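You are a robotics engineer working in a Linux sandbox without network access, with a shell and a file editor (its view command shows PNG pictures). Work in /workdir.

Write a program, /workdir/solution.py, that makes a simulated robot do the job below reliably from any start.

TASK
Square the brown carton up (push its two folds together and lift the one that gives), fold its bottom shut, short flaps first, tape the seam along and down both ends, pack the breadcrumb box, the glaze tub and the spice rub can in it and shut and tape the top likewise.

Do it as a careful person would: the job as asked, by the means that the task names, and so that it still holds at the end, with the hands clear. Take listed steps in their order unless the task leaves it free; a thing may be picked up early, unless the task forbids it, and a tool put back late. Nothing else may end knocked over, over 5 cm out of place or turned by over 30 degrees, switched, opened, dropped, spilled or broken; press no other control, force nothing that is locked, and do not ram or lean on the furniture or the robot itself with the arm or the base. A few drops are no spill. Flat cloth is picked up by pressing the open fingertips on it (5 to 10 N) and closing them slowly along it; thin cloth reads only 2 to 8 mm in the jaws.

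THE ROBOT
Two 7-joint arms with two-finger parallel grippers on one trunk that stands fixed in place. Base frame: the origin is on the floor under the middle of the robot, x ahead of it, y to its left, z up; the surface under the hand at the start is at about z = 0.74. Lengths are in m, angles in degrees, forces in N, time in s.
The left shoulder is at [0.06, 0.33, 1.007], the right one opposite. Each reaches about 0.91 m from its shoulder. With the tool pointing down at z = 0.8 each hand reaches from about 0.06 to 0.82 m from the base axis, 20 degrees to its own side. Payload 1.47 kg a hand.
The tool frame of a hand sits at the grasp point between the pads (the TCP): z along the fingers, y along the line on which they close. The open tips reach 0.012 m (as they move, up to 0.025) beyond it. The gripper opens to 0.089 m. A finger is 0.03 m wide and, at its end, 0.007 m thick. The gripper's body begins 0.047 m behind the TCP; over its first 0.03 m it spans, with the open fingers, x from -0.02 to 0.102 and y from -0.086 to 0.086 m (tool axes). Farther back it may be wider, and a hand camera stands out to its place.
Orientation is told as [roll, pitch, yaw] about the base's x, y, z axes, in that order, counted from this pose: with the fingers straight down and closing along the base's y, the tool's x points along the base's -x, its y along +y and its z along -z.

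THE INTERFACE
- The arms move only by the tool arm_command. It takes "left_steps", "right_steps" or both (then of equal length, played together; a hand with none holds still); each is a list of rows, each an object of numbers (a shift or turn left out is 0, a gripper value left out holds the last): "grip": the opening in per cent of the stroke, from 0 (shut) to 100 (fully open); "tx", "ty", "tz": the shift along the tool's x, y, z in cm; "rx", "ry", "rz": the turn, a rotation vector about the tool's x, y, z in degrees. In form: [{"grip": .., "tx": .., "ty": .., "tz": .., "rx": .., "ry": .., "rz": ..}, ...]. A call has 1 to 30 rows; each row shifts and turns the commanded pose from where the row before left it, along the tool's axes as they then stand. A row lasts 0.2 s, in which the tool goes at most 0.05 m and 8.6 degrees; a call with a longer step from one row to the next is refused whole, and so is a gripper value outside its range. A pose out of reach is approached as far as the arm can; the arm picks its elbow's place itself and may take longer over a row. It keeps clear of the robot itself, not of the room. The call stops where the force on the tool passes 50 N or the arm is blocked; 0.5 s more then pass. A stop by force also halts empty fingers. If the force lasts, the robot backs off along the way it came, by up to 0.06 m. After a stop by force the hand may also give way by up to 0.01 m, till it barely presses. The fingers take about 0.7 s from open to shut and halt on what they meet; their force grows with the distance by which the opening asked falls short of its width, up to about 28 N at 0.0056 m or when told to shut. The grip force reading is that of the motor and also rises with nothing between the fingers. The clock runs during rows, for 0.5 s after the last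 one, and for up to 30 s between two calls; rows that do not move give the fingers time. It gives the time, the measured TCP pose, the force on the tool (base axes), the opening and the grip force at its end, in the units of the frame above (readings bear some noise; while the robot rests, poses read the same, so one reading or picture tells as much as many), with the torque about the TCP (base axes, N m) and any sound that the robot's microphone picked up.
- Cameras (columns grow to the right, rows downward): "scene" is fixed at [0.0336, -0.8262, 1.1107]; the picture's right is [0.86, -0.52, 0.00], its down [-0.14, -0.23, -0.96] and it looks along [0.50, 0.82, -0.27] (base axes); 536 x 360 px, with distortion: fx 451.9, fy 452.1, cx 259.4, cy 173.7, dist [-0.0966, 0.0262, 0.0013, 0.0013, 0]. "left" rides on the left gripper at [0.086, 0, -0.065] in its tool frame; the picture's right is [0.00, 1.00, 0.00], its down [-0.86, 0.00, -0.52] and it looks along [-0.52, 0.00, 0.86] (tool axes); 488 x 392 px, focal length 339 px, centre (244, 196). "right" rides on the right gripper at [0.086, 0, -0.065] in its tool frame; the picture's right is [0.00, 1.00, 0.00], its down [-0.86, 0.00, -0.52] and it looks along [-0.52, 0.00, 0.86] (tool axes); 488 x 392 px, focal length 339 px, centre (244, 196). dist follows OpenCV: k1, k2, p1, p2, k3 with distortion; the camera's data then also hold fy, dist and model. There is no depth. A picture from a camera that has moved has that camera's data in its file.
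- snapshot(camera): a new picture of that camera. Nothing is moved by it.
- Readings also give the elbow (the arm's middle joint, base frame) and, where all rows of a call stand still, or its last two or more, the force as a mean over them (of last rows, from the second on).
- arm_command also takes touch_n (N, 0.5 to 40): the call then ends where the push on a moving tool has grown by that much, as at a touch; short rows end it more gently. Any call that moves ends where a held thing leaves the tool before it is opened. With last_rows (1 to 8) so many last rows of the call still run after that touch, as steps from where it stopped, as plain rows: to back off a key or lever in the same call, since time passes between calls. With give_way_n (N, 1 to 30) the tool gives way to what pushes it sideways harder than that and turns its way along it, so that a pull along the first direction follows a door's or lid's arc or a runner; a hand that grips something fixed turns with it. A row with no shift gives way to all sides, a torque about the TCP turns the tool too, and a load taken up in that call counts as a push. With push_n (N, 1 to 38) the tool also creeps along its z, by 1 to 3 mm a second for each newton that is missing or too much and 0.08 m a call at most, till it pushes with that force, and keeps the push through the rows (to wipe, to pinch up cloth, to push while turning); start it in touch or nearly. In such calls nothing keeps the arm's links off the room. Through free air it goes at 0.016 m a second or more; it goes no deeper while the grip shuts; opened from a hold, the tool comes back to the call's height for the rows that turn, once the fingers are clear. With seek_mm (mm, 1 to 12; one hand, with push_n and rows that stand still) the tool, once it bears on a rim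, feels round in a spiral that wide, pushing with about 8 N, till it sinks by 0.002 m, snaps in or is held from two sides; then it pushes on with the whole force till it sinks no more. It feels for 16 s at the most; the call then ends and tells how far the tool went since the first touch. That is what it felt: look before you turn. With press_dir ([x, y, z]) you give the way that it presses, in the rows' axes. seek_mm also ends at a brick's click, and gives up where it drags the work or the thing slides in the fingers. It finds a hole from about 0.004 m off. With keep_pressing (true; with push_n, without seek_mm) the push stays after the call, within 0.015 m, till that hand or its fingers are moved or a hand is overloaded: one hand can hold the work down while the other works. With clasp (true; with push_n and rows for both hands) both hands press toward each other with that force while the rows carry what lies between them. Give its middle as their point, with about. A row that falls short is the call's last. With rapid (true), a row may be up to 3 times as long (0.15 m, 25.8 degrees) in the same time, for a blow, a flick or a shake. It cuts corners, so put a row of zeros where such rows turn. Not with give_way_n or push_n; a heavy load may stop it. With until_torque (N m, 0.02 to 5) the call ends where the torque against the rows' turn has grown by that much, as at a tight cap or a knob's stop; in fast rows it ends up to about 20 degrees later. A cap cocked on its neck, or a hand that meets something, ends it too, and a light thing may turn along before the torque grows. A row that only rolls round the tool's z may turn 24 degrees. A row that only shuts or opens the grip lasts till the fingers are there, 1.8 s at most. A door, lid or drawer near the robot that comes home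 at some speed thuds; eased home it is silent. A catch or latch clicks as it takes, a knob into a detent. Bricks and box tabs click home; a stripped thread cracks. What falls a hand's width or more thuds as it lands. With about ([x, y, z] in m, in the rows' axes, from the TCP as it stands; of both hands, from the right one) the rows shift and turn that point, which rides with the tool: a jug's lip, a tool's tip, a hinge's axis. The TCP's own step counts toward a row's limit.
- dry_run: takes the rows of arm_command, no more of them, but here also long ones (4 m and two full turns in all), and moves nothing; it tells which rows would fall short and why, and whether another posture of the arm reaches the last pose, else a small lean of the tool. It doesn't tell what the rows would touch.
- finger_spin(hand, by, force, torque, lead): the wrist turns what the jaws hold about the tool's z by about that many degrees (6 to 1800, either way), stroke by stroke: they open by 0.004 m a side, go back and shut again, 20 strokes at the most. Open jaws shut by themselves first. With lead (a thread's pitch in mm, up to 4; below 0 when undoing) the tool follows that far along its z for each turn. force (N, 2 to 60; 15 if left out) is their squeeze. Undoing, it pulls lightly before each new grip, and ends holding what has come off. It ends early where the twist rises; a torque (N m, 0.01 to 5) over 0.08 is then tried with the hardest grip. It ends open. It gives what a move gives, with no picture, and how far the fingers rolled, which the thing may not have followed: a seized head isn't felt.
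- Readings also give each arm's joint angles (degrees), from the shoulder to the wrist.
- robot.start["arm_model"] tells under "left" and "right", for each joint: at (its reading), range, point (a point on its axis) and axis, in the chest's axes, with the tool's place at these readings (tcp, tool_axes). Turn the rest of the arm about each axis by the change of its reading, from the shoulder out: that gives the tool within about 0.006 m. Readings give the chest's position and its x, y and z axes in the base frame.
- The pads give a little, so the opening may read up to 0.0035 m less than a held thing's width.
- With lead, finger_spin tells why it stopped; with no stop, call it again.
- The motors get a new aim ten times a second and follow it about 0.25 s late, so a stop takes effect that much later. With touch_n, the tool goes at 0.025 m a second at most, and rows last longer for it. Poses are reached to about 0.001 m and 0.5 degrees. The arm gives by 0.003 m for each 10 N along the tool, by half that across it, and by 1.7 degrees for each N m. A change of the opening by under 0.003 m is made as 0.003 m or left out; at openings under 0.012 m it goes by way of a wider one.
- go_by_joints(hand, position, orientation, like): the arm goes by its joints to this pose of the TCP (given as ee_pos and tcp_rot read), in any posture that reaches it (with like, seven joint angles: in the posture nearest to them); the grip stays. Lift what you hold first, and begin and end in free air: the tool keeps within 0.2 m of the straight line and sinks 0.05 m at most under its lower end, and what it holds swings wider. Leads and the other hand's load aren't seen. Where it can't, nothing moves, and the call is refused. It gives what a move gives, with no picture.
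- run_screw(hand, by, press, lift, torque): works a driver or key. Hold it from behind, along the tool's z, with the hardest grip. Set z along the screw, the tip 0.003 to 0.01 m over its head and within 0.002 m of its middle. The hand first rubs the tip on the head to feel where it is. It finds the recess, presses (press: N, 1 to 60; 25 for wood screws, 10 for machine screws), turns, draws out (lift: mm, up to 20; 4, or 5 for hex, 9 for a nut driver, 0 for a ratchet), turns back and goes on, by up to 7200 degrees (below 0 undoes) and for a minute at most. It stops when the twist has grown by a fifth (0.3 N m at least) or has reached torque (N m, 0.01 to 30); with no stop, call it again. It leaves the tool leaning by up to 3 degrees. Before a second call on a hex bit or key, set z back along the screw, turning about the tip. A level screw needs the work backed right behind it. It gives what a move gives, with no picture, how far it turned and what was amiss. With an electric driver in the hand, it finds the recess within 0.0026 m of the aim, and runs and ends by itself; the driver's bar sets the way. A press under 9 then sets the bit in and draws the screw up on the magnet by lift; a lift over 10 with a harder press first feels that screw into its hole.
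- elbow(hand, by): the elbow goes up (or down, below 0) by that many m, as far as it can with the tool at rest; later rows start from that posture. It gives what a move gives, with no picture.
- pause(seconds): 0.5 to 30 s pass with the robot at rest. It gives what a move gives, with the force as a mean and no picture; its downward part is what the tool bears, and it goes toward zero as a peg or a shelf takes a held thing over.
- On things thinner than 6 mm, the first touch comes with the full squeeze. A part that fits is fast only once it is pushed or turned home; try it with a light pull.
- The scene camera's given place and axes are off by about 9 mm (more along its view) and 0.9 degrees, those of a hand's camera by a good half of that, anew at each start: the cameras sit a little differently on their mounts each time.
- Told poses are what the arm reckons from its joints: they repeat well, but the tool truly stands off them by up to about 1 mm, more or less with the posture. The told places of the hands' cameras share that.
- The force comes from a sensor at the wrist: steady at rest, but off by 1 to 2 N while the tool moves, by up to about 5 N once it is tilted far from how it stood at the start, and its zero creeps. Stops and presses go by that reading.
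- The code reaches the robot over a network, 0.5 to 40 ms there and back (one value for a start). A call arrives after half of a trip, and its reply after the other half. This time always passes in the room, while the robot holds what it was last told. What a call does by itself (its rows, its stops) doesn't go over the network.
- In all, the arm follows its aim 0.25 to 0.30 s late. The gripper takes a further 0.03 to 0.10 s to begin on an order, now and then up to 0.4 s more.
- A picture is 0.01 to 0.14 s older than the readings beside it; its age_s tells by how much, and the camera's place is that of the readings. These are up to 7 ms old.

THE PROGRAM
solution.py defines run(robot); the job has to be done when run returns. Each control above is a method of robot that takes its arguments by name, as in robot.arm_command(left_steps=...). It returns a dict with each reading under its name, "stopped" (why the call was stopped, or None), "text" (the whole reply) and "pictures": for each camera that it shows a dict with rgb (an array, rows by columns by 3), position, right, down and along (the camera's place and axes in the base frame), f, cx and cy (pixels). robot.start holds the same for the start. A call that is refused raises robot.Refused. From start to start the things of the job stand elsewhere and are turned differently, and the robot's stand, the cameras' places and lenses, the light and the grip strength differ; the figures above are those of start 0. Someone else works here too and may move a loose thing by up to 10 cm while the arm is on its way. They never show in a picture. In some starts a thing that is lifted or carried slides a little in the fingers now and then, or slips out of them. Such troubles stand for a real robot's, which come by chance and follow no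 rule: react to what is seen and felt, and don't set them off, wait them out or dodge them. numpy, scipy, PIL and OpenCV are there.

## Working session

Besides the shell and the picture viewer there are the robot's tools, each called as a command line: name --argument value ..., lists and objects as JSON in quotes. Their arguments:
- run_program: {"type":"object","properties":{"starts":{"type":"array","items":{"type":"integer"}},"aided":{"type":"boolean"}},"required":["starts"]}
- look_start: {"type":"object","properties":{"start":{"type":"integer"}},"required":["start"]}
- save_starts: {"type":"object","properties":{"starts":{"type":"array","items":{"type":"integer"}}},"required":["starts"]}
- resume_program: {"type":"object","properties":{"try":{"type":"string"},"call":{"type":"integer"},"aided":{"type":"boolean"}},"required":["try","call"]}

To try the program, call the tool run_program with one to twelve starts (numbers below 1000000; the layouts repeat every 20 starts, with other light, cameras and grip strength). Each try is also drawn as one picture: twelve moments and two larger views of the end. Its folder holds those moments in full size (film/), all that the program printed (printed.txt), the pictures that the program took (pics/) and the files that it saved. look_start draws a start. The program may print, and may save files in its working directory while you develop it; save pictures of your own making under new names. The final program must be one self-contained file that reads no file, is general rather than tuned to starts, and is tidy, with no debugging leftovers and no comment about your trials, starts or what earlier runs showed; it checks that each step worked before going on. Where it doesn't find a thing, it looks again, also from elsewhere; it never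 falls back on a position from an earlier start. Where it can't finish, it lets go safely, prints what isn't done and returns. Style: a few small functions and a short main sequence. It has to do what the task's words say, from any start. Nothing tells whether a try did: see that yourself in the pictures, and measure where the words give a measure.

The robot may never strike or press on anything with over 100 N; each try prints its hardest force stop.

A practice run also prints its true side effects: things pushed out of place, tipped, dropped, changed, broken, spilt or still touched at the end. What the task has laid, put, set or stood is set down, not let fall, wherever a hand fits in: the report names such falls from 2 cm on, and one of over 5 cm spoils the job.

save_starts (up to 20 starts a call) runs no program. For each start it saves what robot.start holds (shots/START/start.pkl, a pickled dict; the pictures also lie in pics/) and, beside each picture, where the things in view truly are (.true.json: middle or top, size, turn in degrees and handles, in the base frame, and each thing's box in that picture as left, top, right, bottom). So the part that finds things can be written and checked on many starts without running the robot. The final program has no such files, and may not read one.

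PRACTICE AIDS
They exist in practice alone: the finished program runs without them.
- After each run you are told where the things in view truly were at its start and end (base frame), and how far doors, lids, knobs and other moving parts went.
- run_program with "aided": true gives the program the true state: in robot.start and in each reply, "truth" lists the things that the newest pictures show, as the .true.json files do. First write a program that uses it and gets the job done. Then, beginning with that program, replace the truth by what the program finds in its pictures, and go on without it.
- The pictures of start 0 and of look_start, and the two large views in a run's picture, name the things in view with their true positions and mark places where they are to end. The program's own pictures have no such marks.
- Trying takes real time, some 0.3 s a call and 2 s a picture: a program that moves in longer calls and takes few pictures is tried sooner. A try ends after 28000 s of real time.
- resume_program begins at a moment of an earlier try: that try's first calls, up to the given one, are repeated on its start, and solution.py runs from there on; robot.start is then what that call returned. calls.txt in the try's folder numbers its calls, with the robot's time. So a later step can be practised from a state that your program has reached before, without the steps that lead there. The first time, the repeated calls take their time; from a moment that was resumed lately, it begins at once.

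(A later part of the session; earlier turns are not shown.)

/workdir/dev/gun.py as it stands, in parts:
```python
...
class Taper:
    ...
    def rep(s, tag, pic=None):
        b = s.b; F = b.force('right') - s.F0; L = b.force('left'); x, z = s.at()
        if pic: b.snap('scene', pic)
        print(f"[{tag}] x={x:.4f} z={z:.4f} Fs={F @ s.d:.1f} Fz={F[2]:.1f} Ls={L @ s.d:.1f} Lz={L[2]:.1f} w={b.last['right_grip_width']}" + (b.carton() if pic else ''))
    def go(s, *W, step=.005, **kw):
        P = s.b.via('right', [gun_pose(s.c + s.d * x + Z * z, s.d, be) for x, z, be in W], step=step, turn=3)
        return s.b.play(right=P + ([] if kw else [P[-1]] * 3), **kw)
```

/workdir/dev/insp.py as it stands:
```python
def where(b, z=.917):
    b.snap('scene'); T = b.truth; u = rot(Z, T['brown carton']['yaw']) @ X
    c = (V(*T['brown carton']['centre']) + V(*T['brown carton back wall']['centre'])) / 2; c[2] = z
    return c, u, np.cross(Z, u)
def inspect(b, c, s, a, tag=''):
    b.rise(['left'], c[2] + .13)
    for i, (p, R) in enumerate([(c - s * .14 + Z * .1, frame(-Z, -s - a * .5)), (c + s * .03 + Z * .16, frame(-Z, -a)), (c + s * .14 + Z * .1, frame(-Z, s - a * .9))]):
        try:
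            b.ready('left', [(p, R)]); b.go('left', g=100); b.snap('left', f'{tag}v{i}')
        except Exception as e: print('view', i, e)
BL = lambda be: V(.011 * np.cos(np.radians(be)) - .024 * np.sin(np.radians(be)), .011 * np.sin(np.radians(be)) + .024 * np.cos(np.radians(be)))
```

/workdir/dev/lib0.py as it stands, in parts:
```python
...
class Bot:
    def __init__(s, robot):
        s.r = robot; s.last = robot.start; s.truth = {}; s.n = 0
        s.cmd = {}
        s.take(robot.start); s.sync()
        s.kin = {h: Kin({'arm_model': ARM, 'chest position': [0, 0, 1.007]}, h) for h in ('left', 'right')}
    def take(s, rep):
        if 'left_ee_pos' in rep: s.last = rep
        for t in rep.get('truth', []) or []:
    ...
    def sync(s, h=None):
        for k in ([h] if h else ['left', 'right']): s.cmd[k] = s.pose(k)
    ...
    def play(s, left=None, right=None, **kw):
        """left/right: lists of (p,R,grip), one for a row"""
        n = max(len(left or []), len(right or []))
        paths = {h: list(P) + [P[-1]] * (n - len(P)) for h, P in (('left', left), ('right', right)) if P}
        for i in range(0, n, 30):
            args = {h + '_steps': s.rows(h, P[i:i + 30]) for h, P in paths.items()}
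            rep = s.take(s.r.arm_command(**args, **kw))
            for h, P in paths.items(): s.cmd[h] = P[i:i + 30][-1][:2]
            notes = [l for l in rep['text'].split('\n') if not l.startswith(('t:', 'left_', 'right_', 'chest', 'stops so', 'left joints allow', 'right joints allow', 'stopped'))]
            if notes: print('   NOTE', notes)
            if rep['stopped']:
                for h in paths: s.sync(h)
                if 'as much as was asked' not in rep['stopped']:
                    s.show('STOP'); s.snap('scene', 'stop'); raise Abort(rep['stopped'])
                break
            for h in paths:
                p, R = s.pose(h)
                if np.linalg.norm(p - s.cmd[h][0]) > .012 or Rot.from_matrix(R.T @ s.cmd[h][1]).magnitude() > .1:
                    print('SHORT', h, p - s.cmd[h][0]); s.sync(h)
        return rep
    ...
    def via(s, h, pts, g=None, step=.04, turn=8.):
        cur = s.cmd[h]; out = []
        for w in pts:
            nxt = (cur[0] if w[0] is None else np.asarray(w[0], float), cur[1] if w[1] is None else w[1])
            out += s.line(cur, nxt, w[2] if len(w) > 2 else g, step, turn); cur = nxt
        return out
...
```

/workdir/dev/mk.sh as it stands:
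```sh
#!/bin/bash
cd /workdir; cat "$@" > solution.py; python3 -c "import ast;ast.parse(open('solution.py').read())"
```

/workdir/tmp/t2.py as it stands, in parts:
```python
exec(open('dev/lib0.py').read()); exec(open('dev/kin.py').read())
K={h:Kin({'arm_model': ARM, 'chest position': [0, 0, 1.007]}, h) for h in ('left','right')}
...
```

View /workdir/tmp/s.png

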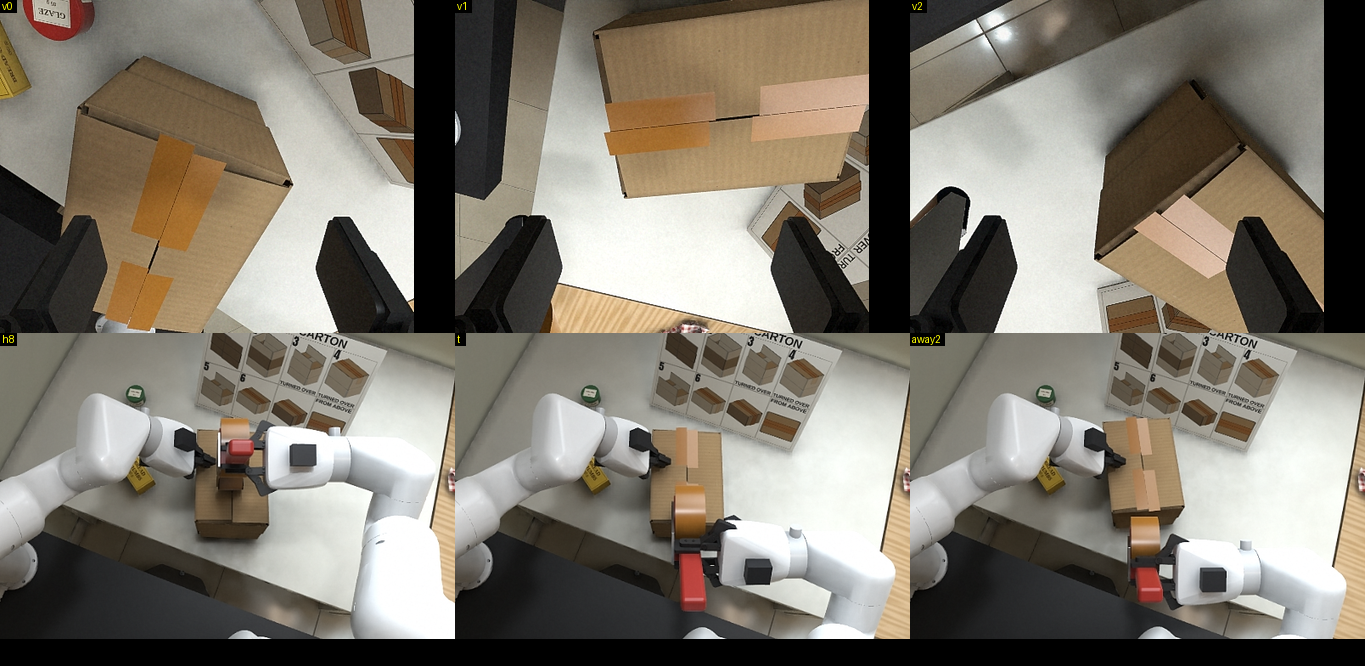

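```bash
cd /workdir
python3 - <<'EOF'
s=open('dev/lib0.py').read()
s=s.replace("""                for h in paths: s.sync(h)
                if 'as much""","""                s.sync()
                if 'held thing left' in rep['stopped'] and kw.get('touch_n') is None:
                    print('   (let go)'); return s.play(**{h: s.via(h, [P[-1]]) for h, P in paths.items()})
                if 'as much""")
open('dev/lib0.py','w').write(s)
EOF
cat > dev/e18.py <<'EOF'
def main(b):
    c, s, a = where(b, .9188)
    b.go('left', b.cmd['left'][0] - Z * .009, step=.002)
    T = Taper(b, c, s)
    for x in (-.118, -.1165, -.115, -.1135, -.112, -.110):
        T.go((-.13, -.035, 105), (x, -.035, 105), step=.008); T.rep('press')
        T.go((x, -.022, 105)); T.rep('up')
        T.go((-.135, -.022, 105), (-.14, .07, 105), step=.02)
        if 'snap' in b.last['text']: break
EOF
dev/mk.sh dev/lib0.py dev/kin.py dev/gun.py dev/insp.py dev/e18.py
```

```text
(no output)
```

resume_program --try "runs/020_start5" --call 164 --aided true

```text
start 5: the program ran to its end; ended at 245 s after 9 calls; force stops 0; side effects: kit carton back bottom is still touched; kit carton front bottom is still touched; kit gun is still touched; picture: runs/026_start5/film.png
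truly, at the start (base frame, m): brown carton middle [0.43, -0.073, 0.742], turned -90.0 degrees; breadcrumb box middle [0.388, 0.125, 0.76], turned -124.0 degrees; brown carton inside top [0.385, -0.073, 0.818], turned -90.0 degrees; glaze tub middle [0.491, 0.086, 0.761], turned 125.0 degrees; spice rub can middle [0.599, 0.223, 0.758], turned -80.0 degrees; carton leaflet middle [0.734, -0.148, 0.873], turned -90.0 degrees; brown carton back top flap middle [0.519, -0.223, 0.751], turned to 0.0 degrees (shut 90.0, open 0.0); brown carton back wall middle [0.43, -0.223, 0.751], turned to 178.0 degrees (shut 90.0, open 0.0); brown carton front top flap middle [0.519, -0.073, 0.742], turned to 0.0 degrees (shut 90.0, open 0.0); brown carton left top flap middle [0.515, -0.043, 0.748], turned to 0.0 degrees (shut 90.0, open 0.0); red tape gun middle [0.459, -0.484, 0.769], turned 10.0 degrees; brown carton back bottom flap middle [0.341, -0.223, 0.751], turned to 0.0 degrees (shut 90.0, open 0.0); brown carton left wall middle [0.43, -0.043, 0.748], turned to 2.0 degrees (shut 90.0, open 0.0); brown carton front bottom flap middle [0.341, -0.073, 0.742], turned to 0.0 degrees (shut 90.0, open 0.0); brown carton left bottom flap middle [0.345, -0.043, 0.748], turned to 0.0 degrees (shut 90.0, open 0.0)
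truly, at the end (base frame, m): brown carton middle [0.396, -0.048, 0.866], turned -160.0 degrees; breadcrumb box middle [0.388, 0.125, 0.76], turned -124.0 degrees; brown carton inside top [0.422, -0.12, 0.911], turned -160.0 degrees; glaze tub middle [0.491, 0.086, 0.761], turned 125.0 degrees; spice rub can middle [0.599, 0.223, 0.758], turned -80.0 degrees; brown carton right bottom flap middle [0.355, -0.146, 0.913], turned to 90.0 degrees (shut 90.0, open 0.0); red tape gun middle [0.632, -0.041, 1.112], turned -162.0 degrees; brown carton right wall middle [0.319, -0.158, 0.866], turned to 87.5 degrees (shut 90.0, open 0.0); brown carton back bottom flap middle [0.429, -0.159, 0.917], turned to 90.3 degrees (shut 90.0, open 0.0); brown carton front bottom flap middle [0.409, -0.084, 0.917], turned to 90.3 degrees (shut 90.0, open 0.0); brown carton back wall middle [0.442, -0.195, 0.866], turned to 92.5 degrees (shut 90.0, open 0.0); brown carton left bottom flap middle [0.484, -0.097, 0.913], turned to 90.0 degrees (shut 90.0, open 0.0); brown carton right top flap middle [0.319, -0.157, 0.781], turned to -0.0 degrees (shut 90.0, open 0.0); brown carton left wall middle [0.52, -0.085, 0.866], turned to 87.5 degrees (shut 90.0, open 0.0); carton leaflet middle [0.734, -0.148, 0.873], turned -90.0 degrees
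truly, parts that move: brown carton back top flap turns from 90 (shut) to 0 (open) degrees: 0 at the start, 0 to 0 on the way, 0 at the end; brown carton back wall turns from 90 (shut) to 0 (open) degrees: 178 at the start, 92.5 to 178 on the way, 92.5 at the end; brown carton front top flap turns from 90 (shut) to 0 (open) degrees: 0 at the start, 0 to 0 on the way, 0 at the end; brown carton left top flap turns from 90 (shut) to 0 (open) degrees: 0 at the start, 0 to 0 on the way, 0 at the end; brown carton back bottom flap turns from 90 (shut) to 0 (open) degrees: 0 at the start, 0 to 90.3 on the way, 90.3 at the end; brown carton left wall turns from 90 (shut) to 0 (open) degrees: 2 at the start, 2 to 87.5 on the way, 87.5 at the end; brown carton front bottom flap turns from 90 (shut) to 0 (open) degrees: 0 at the start, 0 to 90.3 on the way, 90.3 at the end; brown carton left bottom flap turns from 90 (shut) to 0 (open) degrees: 0 at the start, 0 to 90 on the way, 90 at the end
[press] x=-0.1200 z=-0.0351 Fs=-1.9 Fz=0.0 Ls=-1.5 Lz=15.5 w=0.022
[up] x=-0.1195 z=-0.0223 Fs=-2.0 Fz=-0.2 Ls=-1.5 Lz=15.6 w=0.022
   NOTE ['heard: rip']
[press] x=-0.1194 z=-0.0350 Fs=-2.3 Fz=0.0 Ls=-1.4 Lz=15.4 w=0.022
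[up] x=-0.1192 z=-0.0215 Fs=-2.1 Fz=-0.4 Ls=-1.1 Lz=15.4 w=0.022
   NOTE ['heard: snap']
```

```bash
cd /workdir; ls dev runs; cat dev/lib0.py
```

```text
dev:
cam.py
e1.py
e10.py
e11.py
e12.py
e13.py
e14.py
e15.py
e16.py
e17.py
e18.py
e2.py
e3.py
e4.py
e5.py
e6.py
e7.py
e8.py
e9.py
fold.py
gun.py
insp.py
kin.py
last.sh
lib0.py
mk.sh
sheet.py

runs:
002_start5
003_start5
004_start5
005_start5
006_start5
007_start5
008_start5
009_start5
010_start5
011_start5
012_start5
013_start5
014_start5
015_start5
016_start5
017_start5
018_start5
019_start5
020_start5
021_start5
022_start5
023_start5
024_start5
025_start5
026_start5
import numpy as np, cv2, json, pickle
from scipy.spatial.transform import Rotation as Rot, Slerp
from PIL import Image
np.set_printoptions(precision=4, suppress=True, linewidth=200)
R0 = np.diag([-1., 1., -1.])
X, Y, Z = np.eye(3)
def V(*a): return np.array(a, float)
def unit(v): return np.asarray(v, float) / np.linalg.norm(v)
def rot(axis, deg): return Rot.from_rotvec(unit(axis) * np.radians(deg)).as_matrix()
def from_rpy(r): return Rot.from_euler('xyz', r, degrees=True).as_matrix() @ R0
def to_rpy(R): return Rot.from_matrix(R @ R0.T).as_euler('xyz', degrees=True)
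def frame(z, x):
    z = unit(z); x = unit(x - z * np.dot(x, z))
    return np.column_stack([x, np.cross(z, x), z])
def look_at(eye, target, up):
    """tool pose so that the hand camera sits at eye and looks at target; `up` ~ picture's up"""
    a = unit(target - eye); d = unit(-(up - a * np.dot(up, a))); r = np.cross(d, a)
    C = np.column_stack([r, d, a])
    Ct = np.column_stack([V(0, 1, 0), unit(V(-.8566, 0, -.516)), unit(V(-.516, 0, .8566))])
    R = C @ Ct.T
    return eye - R @ V(.086, 0, -.065), R

class Abort(Exception): pass
def run(robot):
    try: main(Bot(robot))
    except Abort as e: print('ABORT', e)
class Bot:
    def __init__(s, robot):
        s.r = robot; s.last = robot.start; s.truth = {}; s.n = 0
        s.cmd = {}
        s.take(robot.start); s.sync()
        s.kin = {h: Kin({'arm_model': ARM, 'chest position': [0, 0, 1.007]}, h) for h in ('left', 'right')}
    def take(s, rep):
        if 'left_ee_pos' in rep: s.last = rep
        for t in rep.get('truth', []) or []:
            s.truth[t['name']] = t
        if rep.get('truth'): s.fresh = {t['name']: t for t in rep['truth']}
        return rep
    def pose(s, h): return np.array(s.last[h + '_ee_pos']), from_rpy(s.last[h + '_tcp_rot'])
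    def force(s, h): return np.array(s.last[h + '_wrist_force'])
    def sync(s, h=None):
        for k in ([h] if h else ['left', 'right']): s.cmd[k] = s.pose(k)
    def show(s, tag=''):
        o = f"[{tag}] t={s.last['t']:.1f} stop={s.last.get('stopped')}"
        for h in ('left', 'right'):
            o += f"\n   {h[0]} p={V(*s.last[h+'_ee_pos'])} r={s.last[h+'_tcp_rot']} F={s.last[h+'_wrist_force']} T={s.last[h+'_wrist_torque']} w={s.last[h+'_grip_width']} gf={s.last[h+'_grip_force']} q={s.last[h+'_joint angles']}"
        print(o)
    def snap(s, cam, name=None):
        rep = s.r.snapshot(camera=cam); s.take(rep)
        p = rep['pictures'][cam]
        if name: Image.fromarray(p['rgb']).save(name + '.png'); pickle.dump(p, open(name + '.pkl', 'wb'))
        return p
    def rows(s, h, poses):
        p, R = s.cmd[h]; out = []
        for q, Q, g in poses:
            d = R.T @ (q - p) * 100; w = Rot.from_matrix(R.T @ Q).as_rotvec(degrees=True)
            row = dict(tx=d[0], ty=d[1], tz=d[2], rx=w[0], ry=w[1], rz=w[2])
            if g is not None: row['grip'] = g
            out.append({k: float(v) for k, v in row.items()}); p, R = q, Q
        return out
    def play(s, left=None, right=None, **kw):
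        """left/right: lists of (p,R,grip), one for a row"""
        n = max(len(left or []), len(right or []))
        paths = {h: list(P) + [P[-1]] * (n - len(P)) for h, P in (('left', left), ('right', right)) if P}
        for i in range(0, n, 30):
            args = {h + '_steps': s.rows(h, P[i:i + 30]) for h, P in paths.items()}
            rep = s.take(s.r.arm_command(**args, **kw))
            for h, P in paths.items(): s.cmd[h] = P[i:i + 30][-1][:2]
            notes = [l for l in rep['text'].split('\n') if not l.startswith(('t:', 'left_', 'right_', 'chest', 'stops so', 'left joints allow', 'right joints allow', 'stopped'))]
            if notes: print('   NOTE', notes)
            if rep['stopped']:
                s.sync()
                if 'held thing left' in rep['stopped'] and kw.get('touch_n') is None:
                    print('   (let go)'); return s.play(**{h: s.via(h, [P[-1]]) for h, P in paths.items()})
                if 'as much as was asked' not in rep['stopped']:
                    s.show('STOP'); s.snap('scene', 'stop'); raise Abort(rep['stopped'])
                break
            for h in paths:
                p, R = s.pose(h)
                if np.linalg.norm(p - s.cmd[h][0]) > .012 or Rot.from_matrix(R.T @ s.cmd[h][1]).magnitude() > .1:
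                    print('SHORT', h, p - s.cmd[h][0]); s.sync(h)
        return rep
    def line(s, a, b, g=None, step=.04, turn=8., n=None):
        (p, R), (q, Q) = a, b
        w = Rot.from_matrix(R.T @ Q).as_rotvec()
        n = n or max(1, int(np.ceil(max(np.linalg.norm(q - p) / step, np.degrees(np.linalg.norm(w)) / turn))))
        return [(p + (q - p) * k / n, R @ Rot.from_rotvec(w * k / n).as_matrix(), g) for k in range(1, n + 1)]
    def via(s, h, pts, g=None, step=.04, turn=8.):
        cur = s.cmd[h]; out = []
        for w in pts:
            nxt = (cur[0] if w[0] is None else np.asarray(w[0], float), cur[1] if w[1] is None else w[1])
            out += s.line(cur, nxt, w[2] if len(w) > 2 else g, step, turn); cur = nxt
        return out
    def go(s, h, p=None, R=None, g=None, step=.04, turn=8., **kw):
        return s.play(**{h: s.via(h, [(p, R)], g, step, turn)}, **kw)
    def grip(s, h, g):
        return s.play(**{h: [(*s.cmd[h], g)]})
    def joints(s, h, p, R, like=None):
        kw = {} if like is None else dict(like=[float(v) for v in like])
        rep = s.take(s.r.go_by_joints(hand=h, position=[float(v) for v in p], orientation=[float(v) for v in to_rpy(R)], **kw))
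        s.sync(h)
        if rep['stopped']: print('STOPPED', rep['stopped'])
        return rep
    def carton(s):
        T = dict(sorted(s.fresh.items())); o = ''
        for n, t in T.items():
            if n.startswith('brown carton ') and 'now' in t and (abs(t['now']) > 1.5): o += f" {''.join(w[0] for w in n.split()[2:])}={t['now']}"
        c = T.get('brown carton', {})
        return o + f" | {c.get('centre')} yaw {c.get('yaw')} tilt {c.get('tilt')}"
    def brief(s, tag=''):
        print(f"[{tag}] t={s.last['t']:.1f} FL={s.last['left_wrist_force']} FR={s.last['right_wrist_force']}" + s.carton())
    def posture(s, h, p, R, bias):
        k = Kin(s.start0, h) if hasattr(s, 'start0') else s.kin[h]
        q, e = k.ik(p, R, V(*bias), bias=V(*bias))
        print('posture', h, q.round(), round(e, 4), 'elbow', k.fk(q)[2][3])
        return s.joints(h, p, R, like=q)
    def ready(s, h, pts):
        """go by joints to the first of these poses, in the posture that suits the rest best"""
        poses = [pts[0]]
        for w in pts[1:]: poses += s.line(poses[-1][:2], w[:2], step=.05, turn=15)
        w, q, q1 = best_posture(s.kin[h], h, poses, V(*s.last[h + '_joint angles']))
        print('ready', h, round(w, 2), q.round(), q1.round())
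        if w > 8: raise Abort('bad posture')
        return s.joints(h, *pts[0][:2], like=q)
    def rise(s, hs=('left', 'right'), z=1.08):
        P = {h: s.via(h, [(V(*s.cmd[h][0][:2], z), None)]) for h in hs if s.cmd[h][0][2] < z - .005}
        if P: s.play(**P)
    def both(s, P, **kw):
        o = {k: kw.pop(k) for k in ('step', 'turn', 'g') if k in kw}
        return s.play(left=s.via('left', [P[0]], **o), right=s.via('right', [P[1]], **o), **kw)
    def rest(s, tag, t=.5, pic=None):
        s.take(s.r.pause(seconds=t))
        if pic is not None: s.snap('scene', pic or None)
        s.brief(tag)
def high(P, z=1.08, out=0): return V(P[0][0], P[0][1], z) + out, P[1]
```

```bash
cd /workdir; cat dev/kin.py dev/cam.py dev/fold.py dev/gun.py dev/insp.py
```

```text
class Kin:
    def __init__(s, start, h):
        m = start['arm_model'][h]
        s.at = np.array(m['at']); s.lo, s.hi = np.array(m['range']).T
        s.pt = np.array(m['point']) + np.array(start['chest position'])
        s.ax = np.array([unit(a) for a in m['axis']])
        s.tcp = np.array(m['tcp']) + np.array(start['chest position'])
        u, _, vt = np.linalg.svd(np.array(m['tool_axes']).T); s.R = u @ vt
        s.K = [np.cross(np.eye(3), a) for a in s.ax]
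    def fk(s, q):
        R, t = np.eye(3), np.zeros(3); pts, axs = [], []
        for a, p, K, d in zip(s.ax, s.pt, s.K, np.radians(q - s.at)):
            pts.append(R @ p + t); axs.append(R @ a)
            Q = np.eye(3) + np.sin(d) * K + (1 - np.cos(d)) * K @ K
            t = t + R @ (p - Q @ p); R = R @ Q
        return R @ s.tcp + t, R @ s.R, np.array(pts), np.array(axs)
    def ik(s, p, R, q0, bias=None, iters=60):
        q = np.array(q0, float)
        for it in range(iters):
            x, Q, pts, axs = s.fk(q)
            e = np.r_[p - x, .3 * Rot.from_matrix(R @ Q.T).as_rotvec()]
            J = np.vstack([np.cross(axs, x - pts).T, .3 * axs.T])
            Ji = J.T @ np.linalg.inv(J @ J.T + 1e-5 * np.eye(6))
            dq = Ji @ e
            if bias is not None and it < iters - 10: dq += (np.eye(7) - Ji @ J) @ np.radians(bias - q) * .3
            elif np.linalg.norm(e) < 1e-4: break
            q = np.clip(q + np.degrees(dq) * min(1, .4 / (np.abs(dq).max() + 1e-9)), s.lo, s.hi)
        return q, np.linalg.norm(e)
ARM = {'left': {'at': [24.67, -19.39, -4.36, 127.82, -1.53, 71.54, -158.98], 'range': [[-175.0, 175.0], [-116.0, 118.0], [-175.0, 175.0], [-3.0, 181.0], [-175.0, 175.0], [-95.0, 178.0], [-175.0, 175.0]], 'point': [[0.06, 0.33, 0.0], [0.06, 0.33, 0.0], [-0.0284, 0.3706, 0.2764], [0.0181, 0.3536, 0.2938], [0.345, 0.2301, 0.2587], [0.345, 0.2301, 0.2587], [0.4159, 0.2028, 0.1616]], 'axis': [[0.0, 0.0, -1.0], [0.4174, 0.9087, 0.0], [0.3017, -0.1386, -0.9433], [0.351, 0.936, -0.0253], [-0.8852, 0.3405, 0.317], [0.359, 0.9333, 0.0], [0.0003, -0.0002, 1.0]], 'slides': [False, False, False, False, False, False, False], 'tcp': [0.4158, 0.2029, 0.0118], 'tool_axes': [[-1.0, 0.0004, 0.0003], [0.0004, 1.0, 0.0002], [-0.0003, 0.0002, -1.0]]}, 'right': {'at':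 [56.01, -11.15, -26.34, 112.66, -5.03, 77.36, -148.81], 'range': [[-175.0, 175.0], [-116.0, 118.0], [-175.0, 175.0], [-3.0, 181.0], [-175.0, 175.0], [-95.0, 178.0], [-175.0, 175.0]], 'point': [[0.06, -0.33, 0.0], [0.06, -0.33, 0.0], [0.0283, -0.377, 0.2875], [0.0734, -0.3517, 0.2966], [0.3773, -0.1757, 0.2972], [0.3773, -0.1757, 0.2972], [0.4423, -0.1362, 0.2003]], 'axis': [[0.0, 0.0, 1.0], [-0.8291, 0.5591, 0.0], [-0.1081, -0.1604, 0.9811], [-0.4997, 0.8619, 0.0858], [0.8347, 0.5056, -0.2181], [-0.518, 0.8554, 0.0003], [0.0005, 0.0007, -1.0]], 'slides': [False, False, False, False, False, False, False], 'tcp': [0.4424, -0.1361, 0.0505], 'tool_axes': [[-1.0, -0.0003, -0.0005], [-0.0003, 1.0, 0.0007], [0.0005, 0.0007, -1.0]]}}
def strain(k, h, q):
    _, _, P, A = k.fk(q)
    near = np.maximum(0, 25 - np.minimum(q - k.lo, k.hi - q)) / 10
    c = (near ** 2).sum() + (max(0, 35 - q[3]) / 10) ** 2
    if h == 'left': c += (max(0, (P[3] + .1 * A[3])[1] - .39) / .015) ** 2
    c += (max(0, 1.2 - P[3][2]) / .1) ** 2 + (max(0, .2 - abs(P[3][1])) / .06) ** 2
    c += (max(0, 28 - q[5]) / 8) ** 2
    return c
def follow(k, h, q, poses):
    worst = 0
    for p, R, *_ in poses:
        q, e = k.ik(p, R, q, iters=12)
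        if e > 2e-3: return 1e3 + e, q
        worst = max(worst, strain(k, h, q))
    return worst, q
def best_posture(k, h, poses, now):
    p, R = poses[0][:2]; sgn = -1 if h == 'left' else 1
    head = sgn * np.degrees(np.arctan2(p[1] - k.pt[0][1], p[0] - k.pt[0][0]))
    seeds = [now] + [V(head - a, 15, a, 120, 0, 60, c) for a in (-50, -20, 0, 25, 55) for c in (-110, 0, 110)]
    out = []
    for s in seeds:
        q, e = k.ik(p, R, s, iters=40)
        if e < 1e-3:
            w, q1 = follow(k, h, q, poses)
            out.append((w + np.abs(q - now).max() / 400, q, q1))
    out.sort(key=lambda o: o[0])
    return out[0] if out else None
def cam_axes(c): return np.array([c['right'], c['down'], c['along']], float)
def project(c, P):
    q = (np.atleast_2d(P) - np.asarray(c['position'])) @ cam_axes(c).T
    x, y = q[:, 0] / q[:, 2], q[:, 1] / q[:, 2]
    if c.get('dist') is not None:
        k1, k2, p1, p2, k3 = c['dist']; r2 = x * x + y * y; s = 1 + k1 * r2 + k2 * r2 ** 2 + k3 * r2 ** 3
        x, y = x * s + 2 * p1 * x * y + p2 * (r2 + 2 * x * x), y * s + p1 * (r2 + 2 * y * y) + 2 * p2 * x * y
    return np.column_stack([c['f'] * x + c['cx'], c.get('fy', c['f']) * y + c['cy']])
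def rays(c, uv):
    uv = np.atleast_2d(np.asarray(uv, float))
    K = np.array([[c['f'], 0, c['cx']], [0, c.get('fy', c['f']), c['cy']], [0, 0, 1.]])
    xy = cv2.undistortPoints(uv[:, None], K, np.array(c['dist'], float) if c.get('dist') is not None else None)[:, 0]
    return np.column_stack([xy, np.ones(len(xy))]) @ cam_axes(c)
def on_plane(c, uv, z):
    d = rays(c, uv); o = np.asarray(c['position'])
    return o + d * ((z - o[2]) / d[:, 2])[:, None]
def ortho(c, z, x0, x1, y0, y1, res):
    """top view: rows run along -x, columns along -y"""
    xs = np.arange(x1, x0, -res); ys = np.arange(y1, y0, -res)
    P = np.stack([*np.meshgrid(xs, ys, indexing='ij'), np.full((len(xs), len(ys)), z)], -1).reshape(-1, 3)
    q = (P - np.asarray(c['position'])) @ cam_axes(c).T
    uv = project(c, P); uv[(q[:, 2] < .01) | (np.hypot(q[:,0],q[:,1]) > 1.2*q[:,2])] = -9
    uv = uv.reshape(len(xs), len(ys), 2).astype(np.float32)
    return cv2.remap(c['rgb'], uv[..., 0], uv[..., 1], cv2.INTER_LINEAR)
def fold_pose(H, n, phi, r=.052, lean=20, g=0):
    l, p = np.radians([lean, phi]); R = frame(-Z * np.cos(l) + n * np.sin(l), -n)
    m, e = -n * np.cos(p) + Z * np.sin(p), Z * np.cos(p) + n * np.sin(p)
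    return H + r * e + m * (.002 + .015 * abs(R[:, 0] @ m)) - R[:, 2] * .0244, R, g
ROLLER = V(.177, .034, 0)     # in the tool frame, camera on the nose side
def gun_pose(roller, sdir, beta):
    a = np.radians(beta); R = frame(np.cross(sdir, Z), -sdir * np.cos(a) - Z * np.sin(a))
    return roller - R @ ROLLER, R
def where(b, z=.917):
    b.snap('scene'); c = V(*b.truth['brown carton inside']['top']); c[2] = z
    u = rot(Z, b.truth['brown carton']['yaw']) @ X
    return c, u, np.cross(Z, u)
class Taper:
    def __init__(s, b, c, d):
        s.b, s.c, s.d = b, c, d; b.take(b.r.pause(seconds=.5)); s.F0 = b.force('right'); s.L0 = b.force('left')
    def at(s):
        p, R = s.b.pose('right'); q = p + R @ ROLLER - s.c
        return q @ s.d, q[2]
    def rep(s, tag, pic=None):
        b = s.b; F = b.force('right') - s.F0; L = b.force('left'); x, z = s.at()
        if pic: b.snap('scene', pic)
        print(f"[{tag}] x={x:.4f} z={z:.4f} Fs={F @ s.d:.1f} Fz={F[2]:.1f} Ls={L @ s.d:.1f} Lz={L[2]:.1f} w={b.last['right_grip_width']}" + (b.carton() if pic else ''))
    def go(s, *W, step=.005, **kw):
        P = s.b.via('right', [gun_pose(s.c + s.d * x + Z * z, s.d, be) for x, z, be in W], step=step, turn=3)
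        return s.b.play(right=P + ([] if kw else [P[-1]] * 3), **kw)
def where(b, z=.917):
    b.snap('scene'); T = b.truth; u = rot(Z, T['brown carton']['yaw']) @ X
    c = (V(*T['brown carton']['centre']) + V(*T['brown carton back wall']['centre'])) / 2; c[2] = z
    return c, u, np.cross(Z, u)
def inspect(b, c, s, a, tag=''):
    b.rise(['left'], c[2] + .13)
    for i, (p, R) in enumerate([(c - s * .14 + Z * .1, frame(-Z, -s - a * .5)), (c + s * .03 + Z * .16, frame(-Z, -a)), (c + s * .14 + Z * .1, frame(-Z, s - a * .9))]):
        try:
            b.ready('left', [(p, R)]); b.go('left', g=100); b.snap('left', f'{tag}v{i}')
        except Exception as e: print('view', i, e)
BL = lambda be: V(.011 * np.cos(np.radians(be)) - .024 * np.sin(np.radians(be)), .011 * np.sin(np.radians(be)) + .024 * np.cos(np.radians(be)))
```

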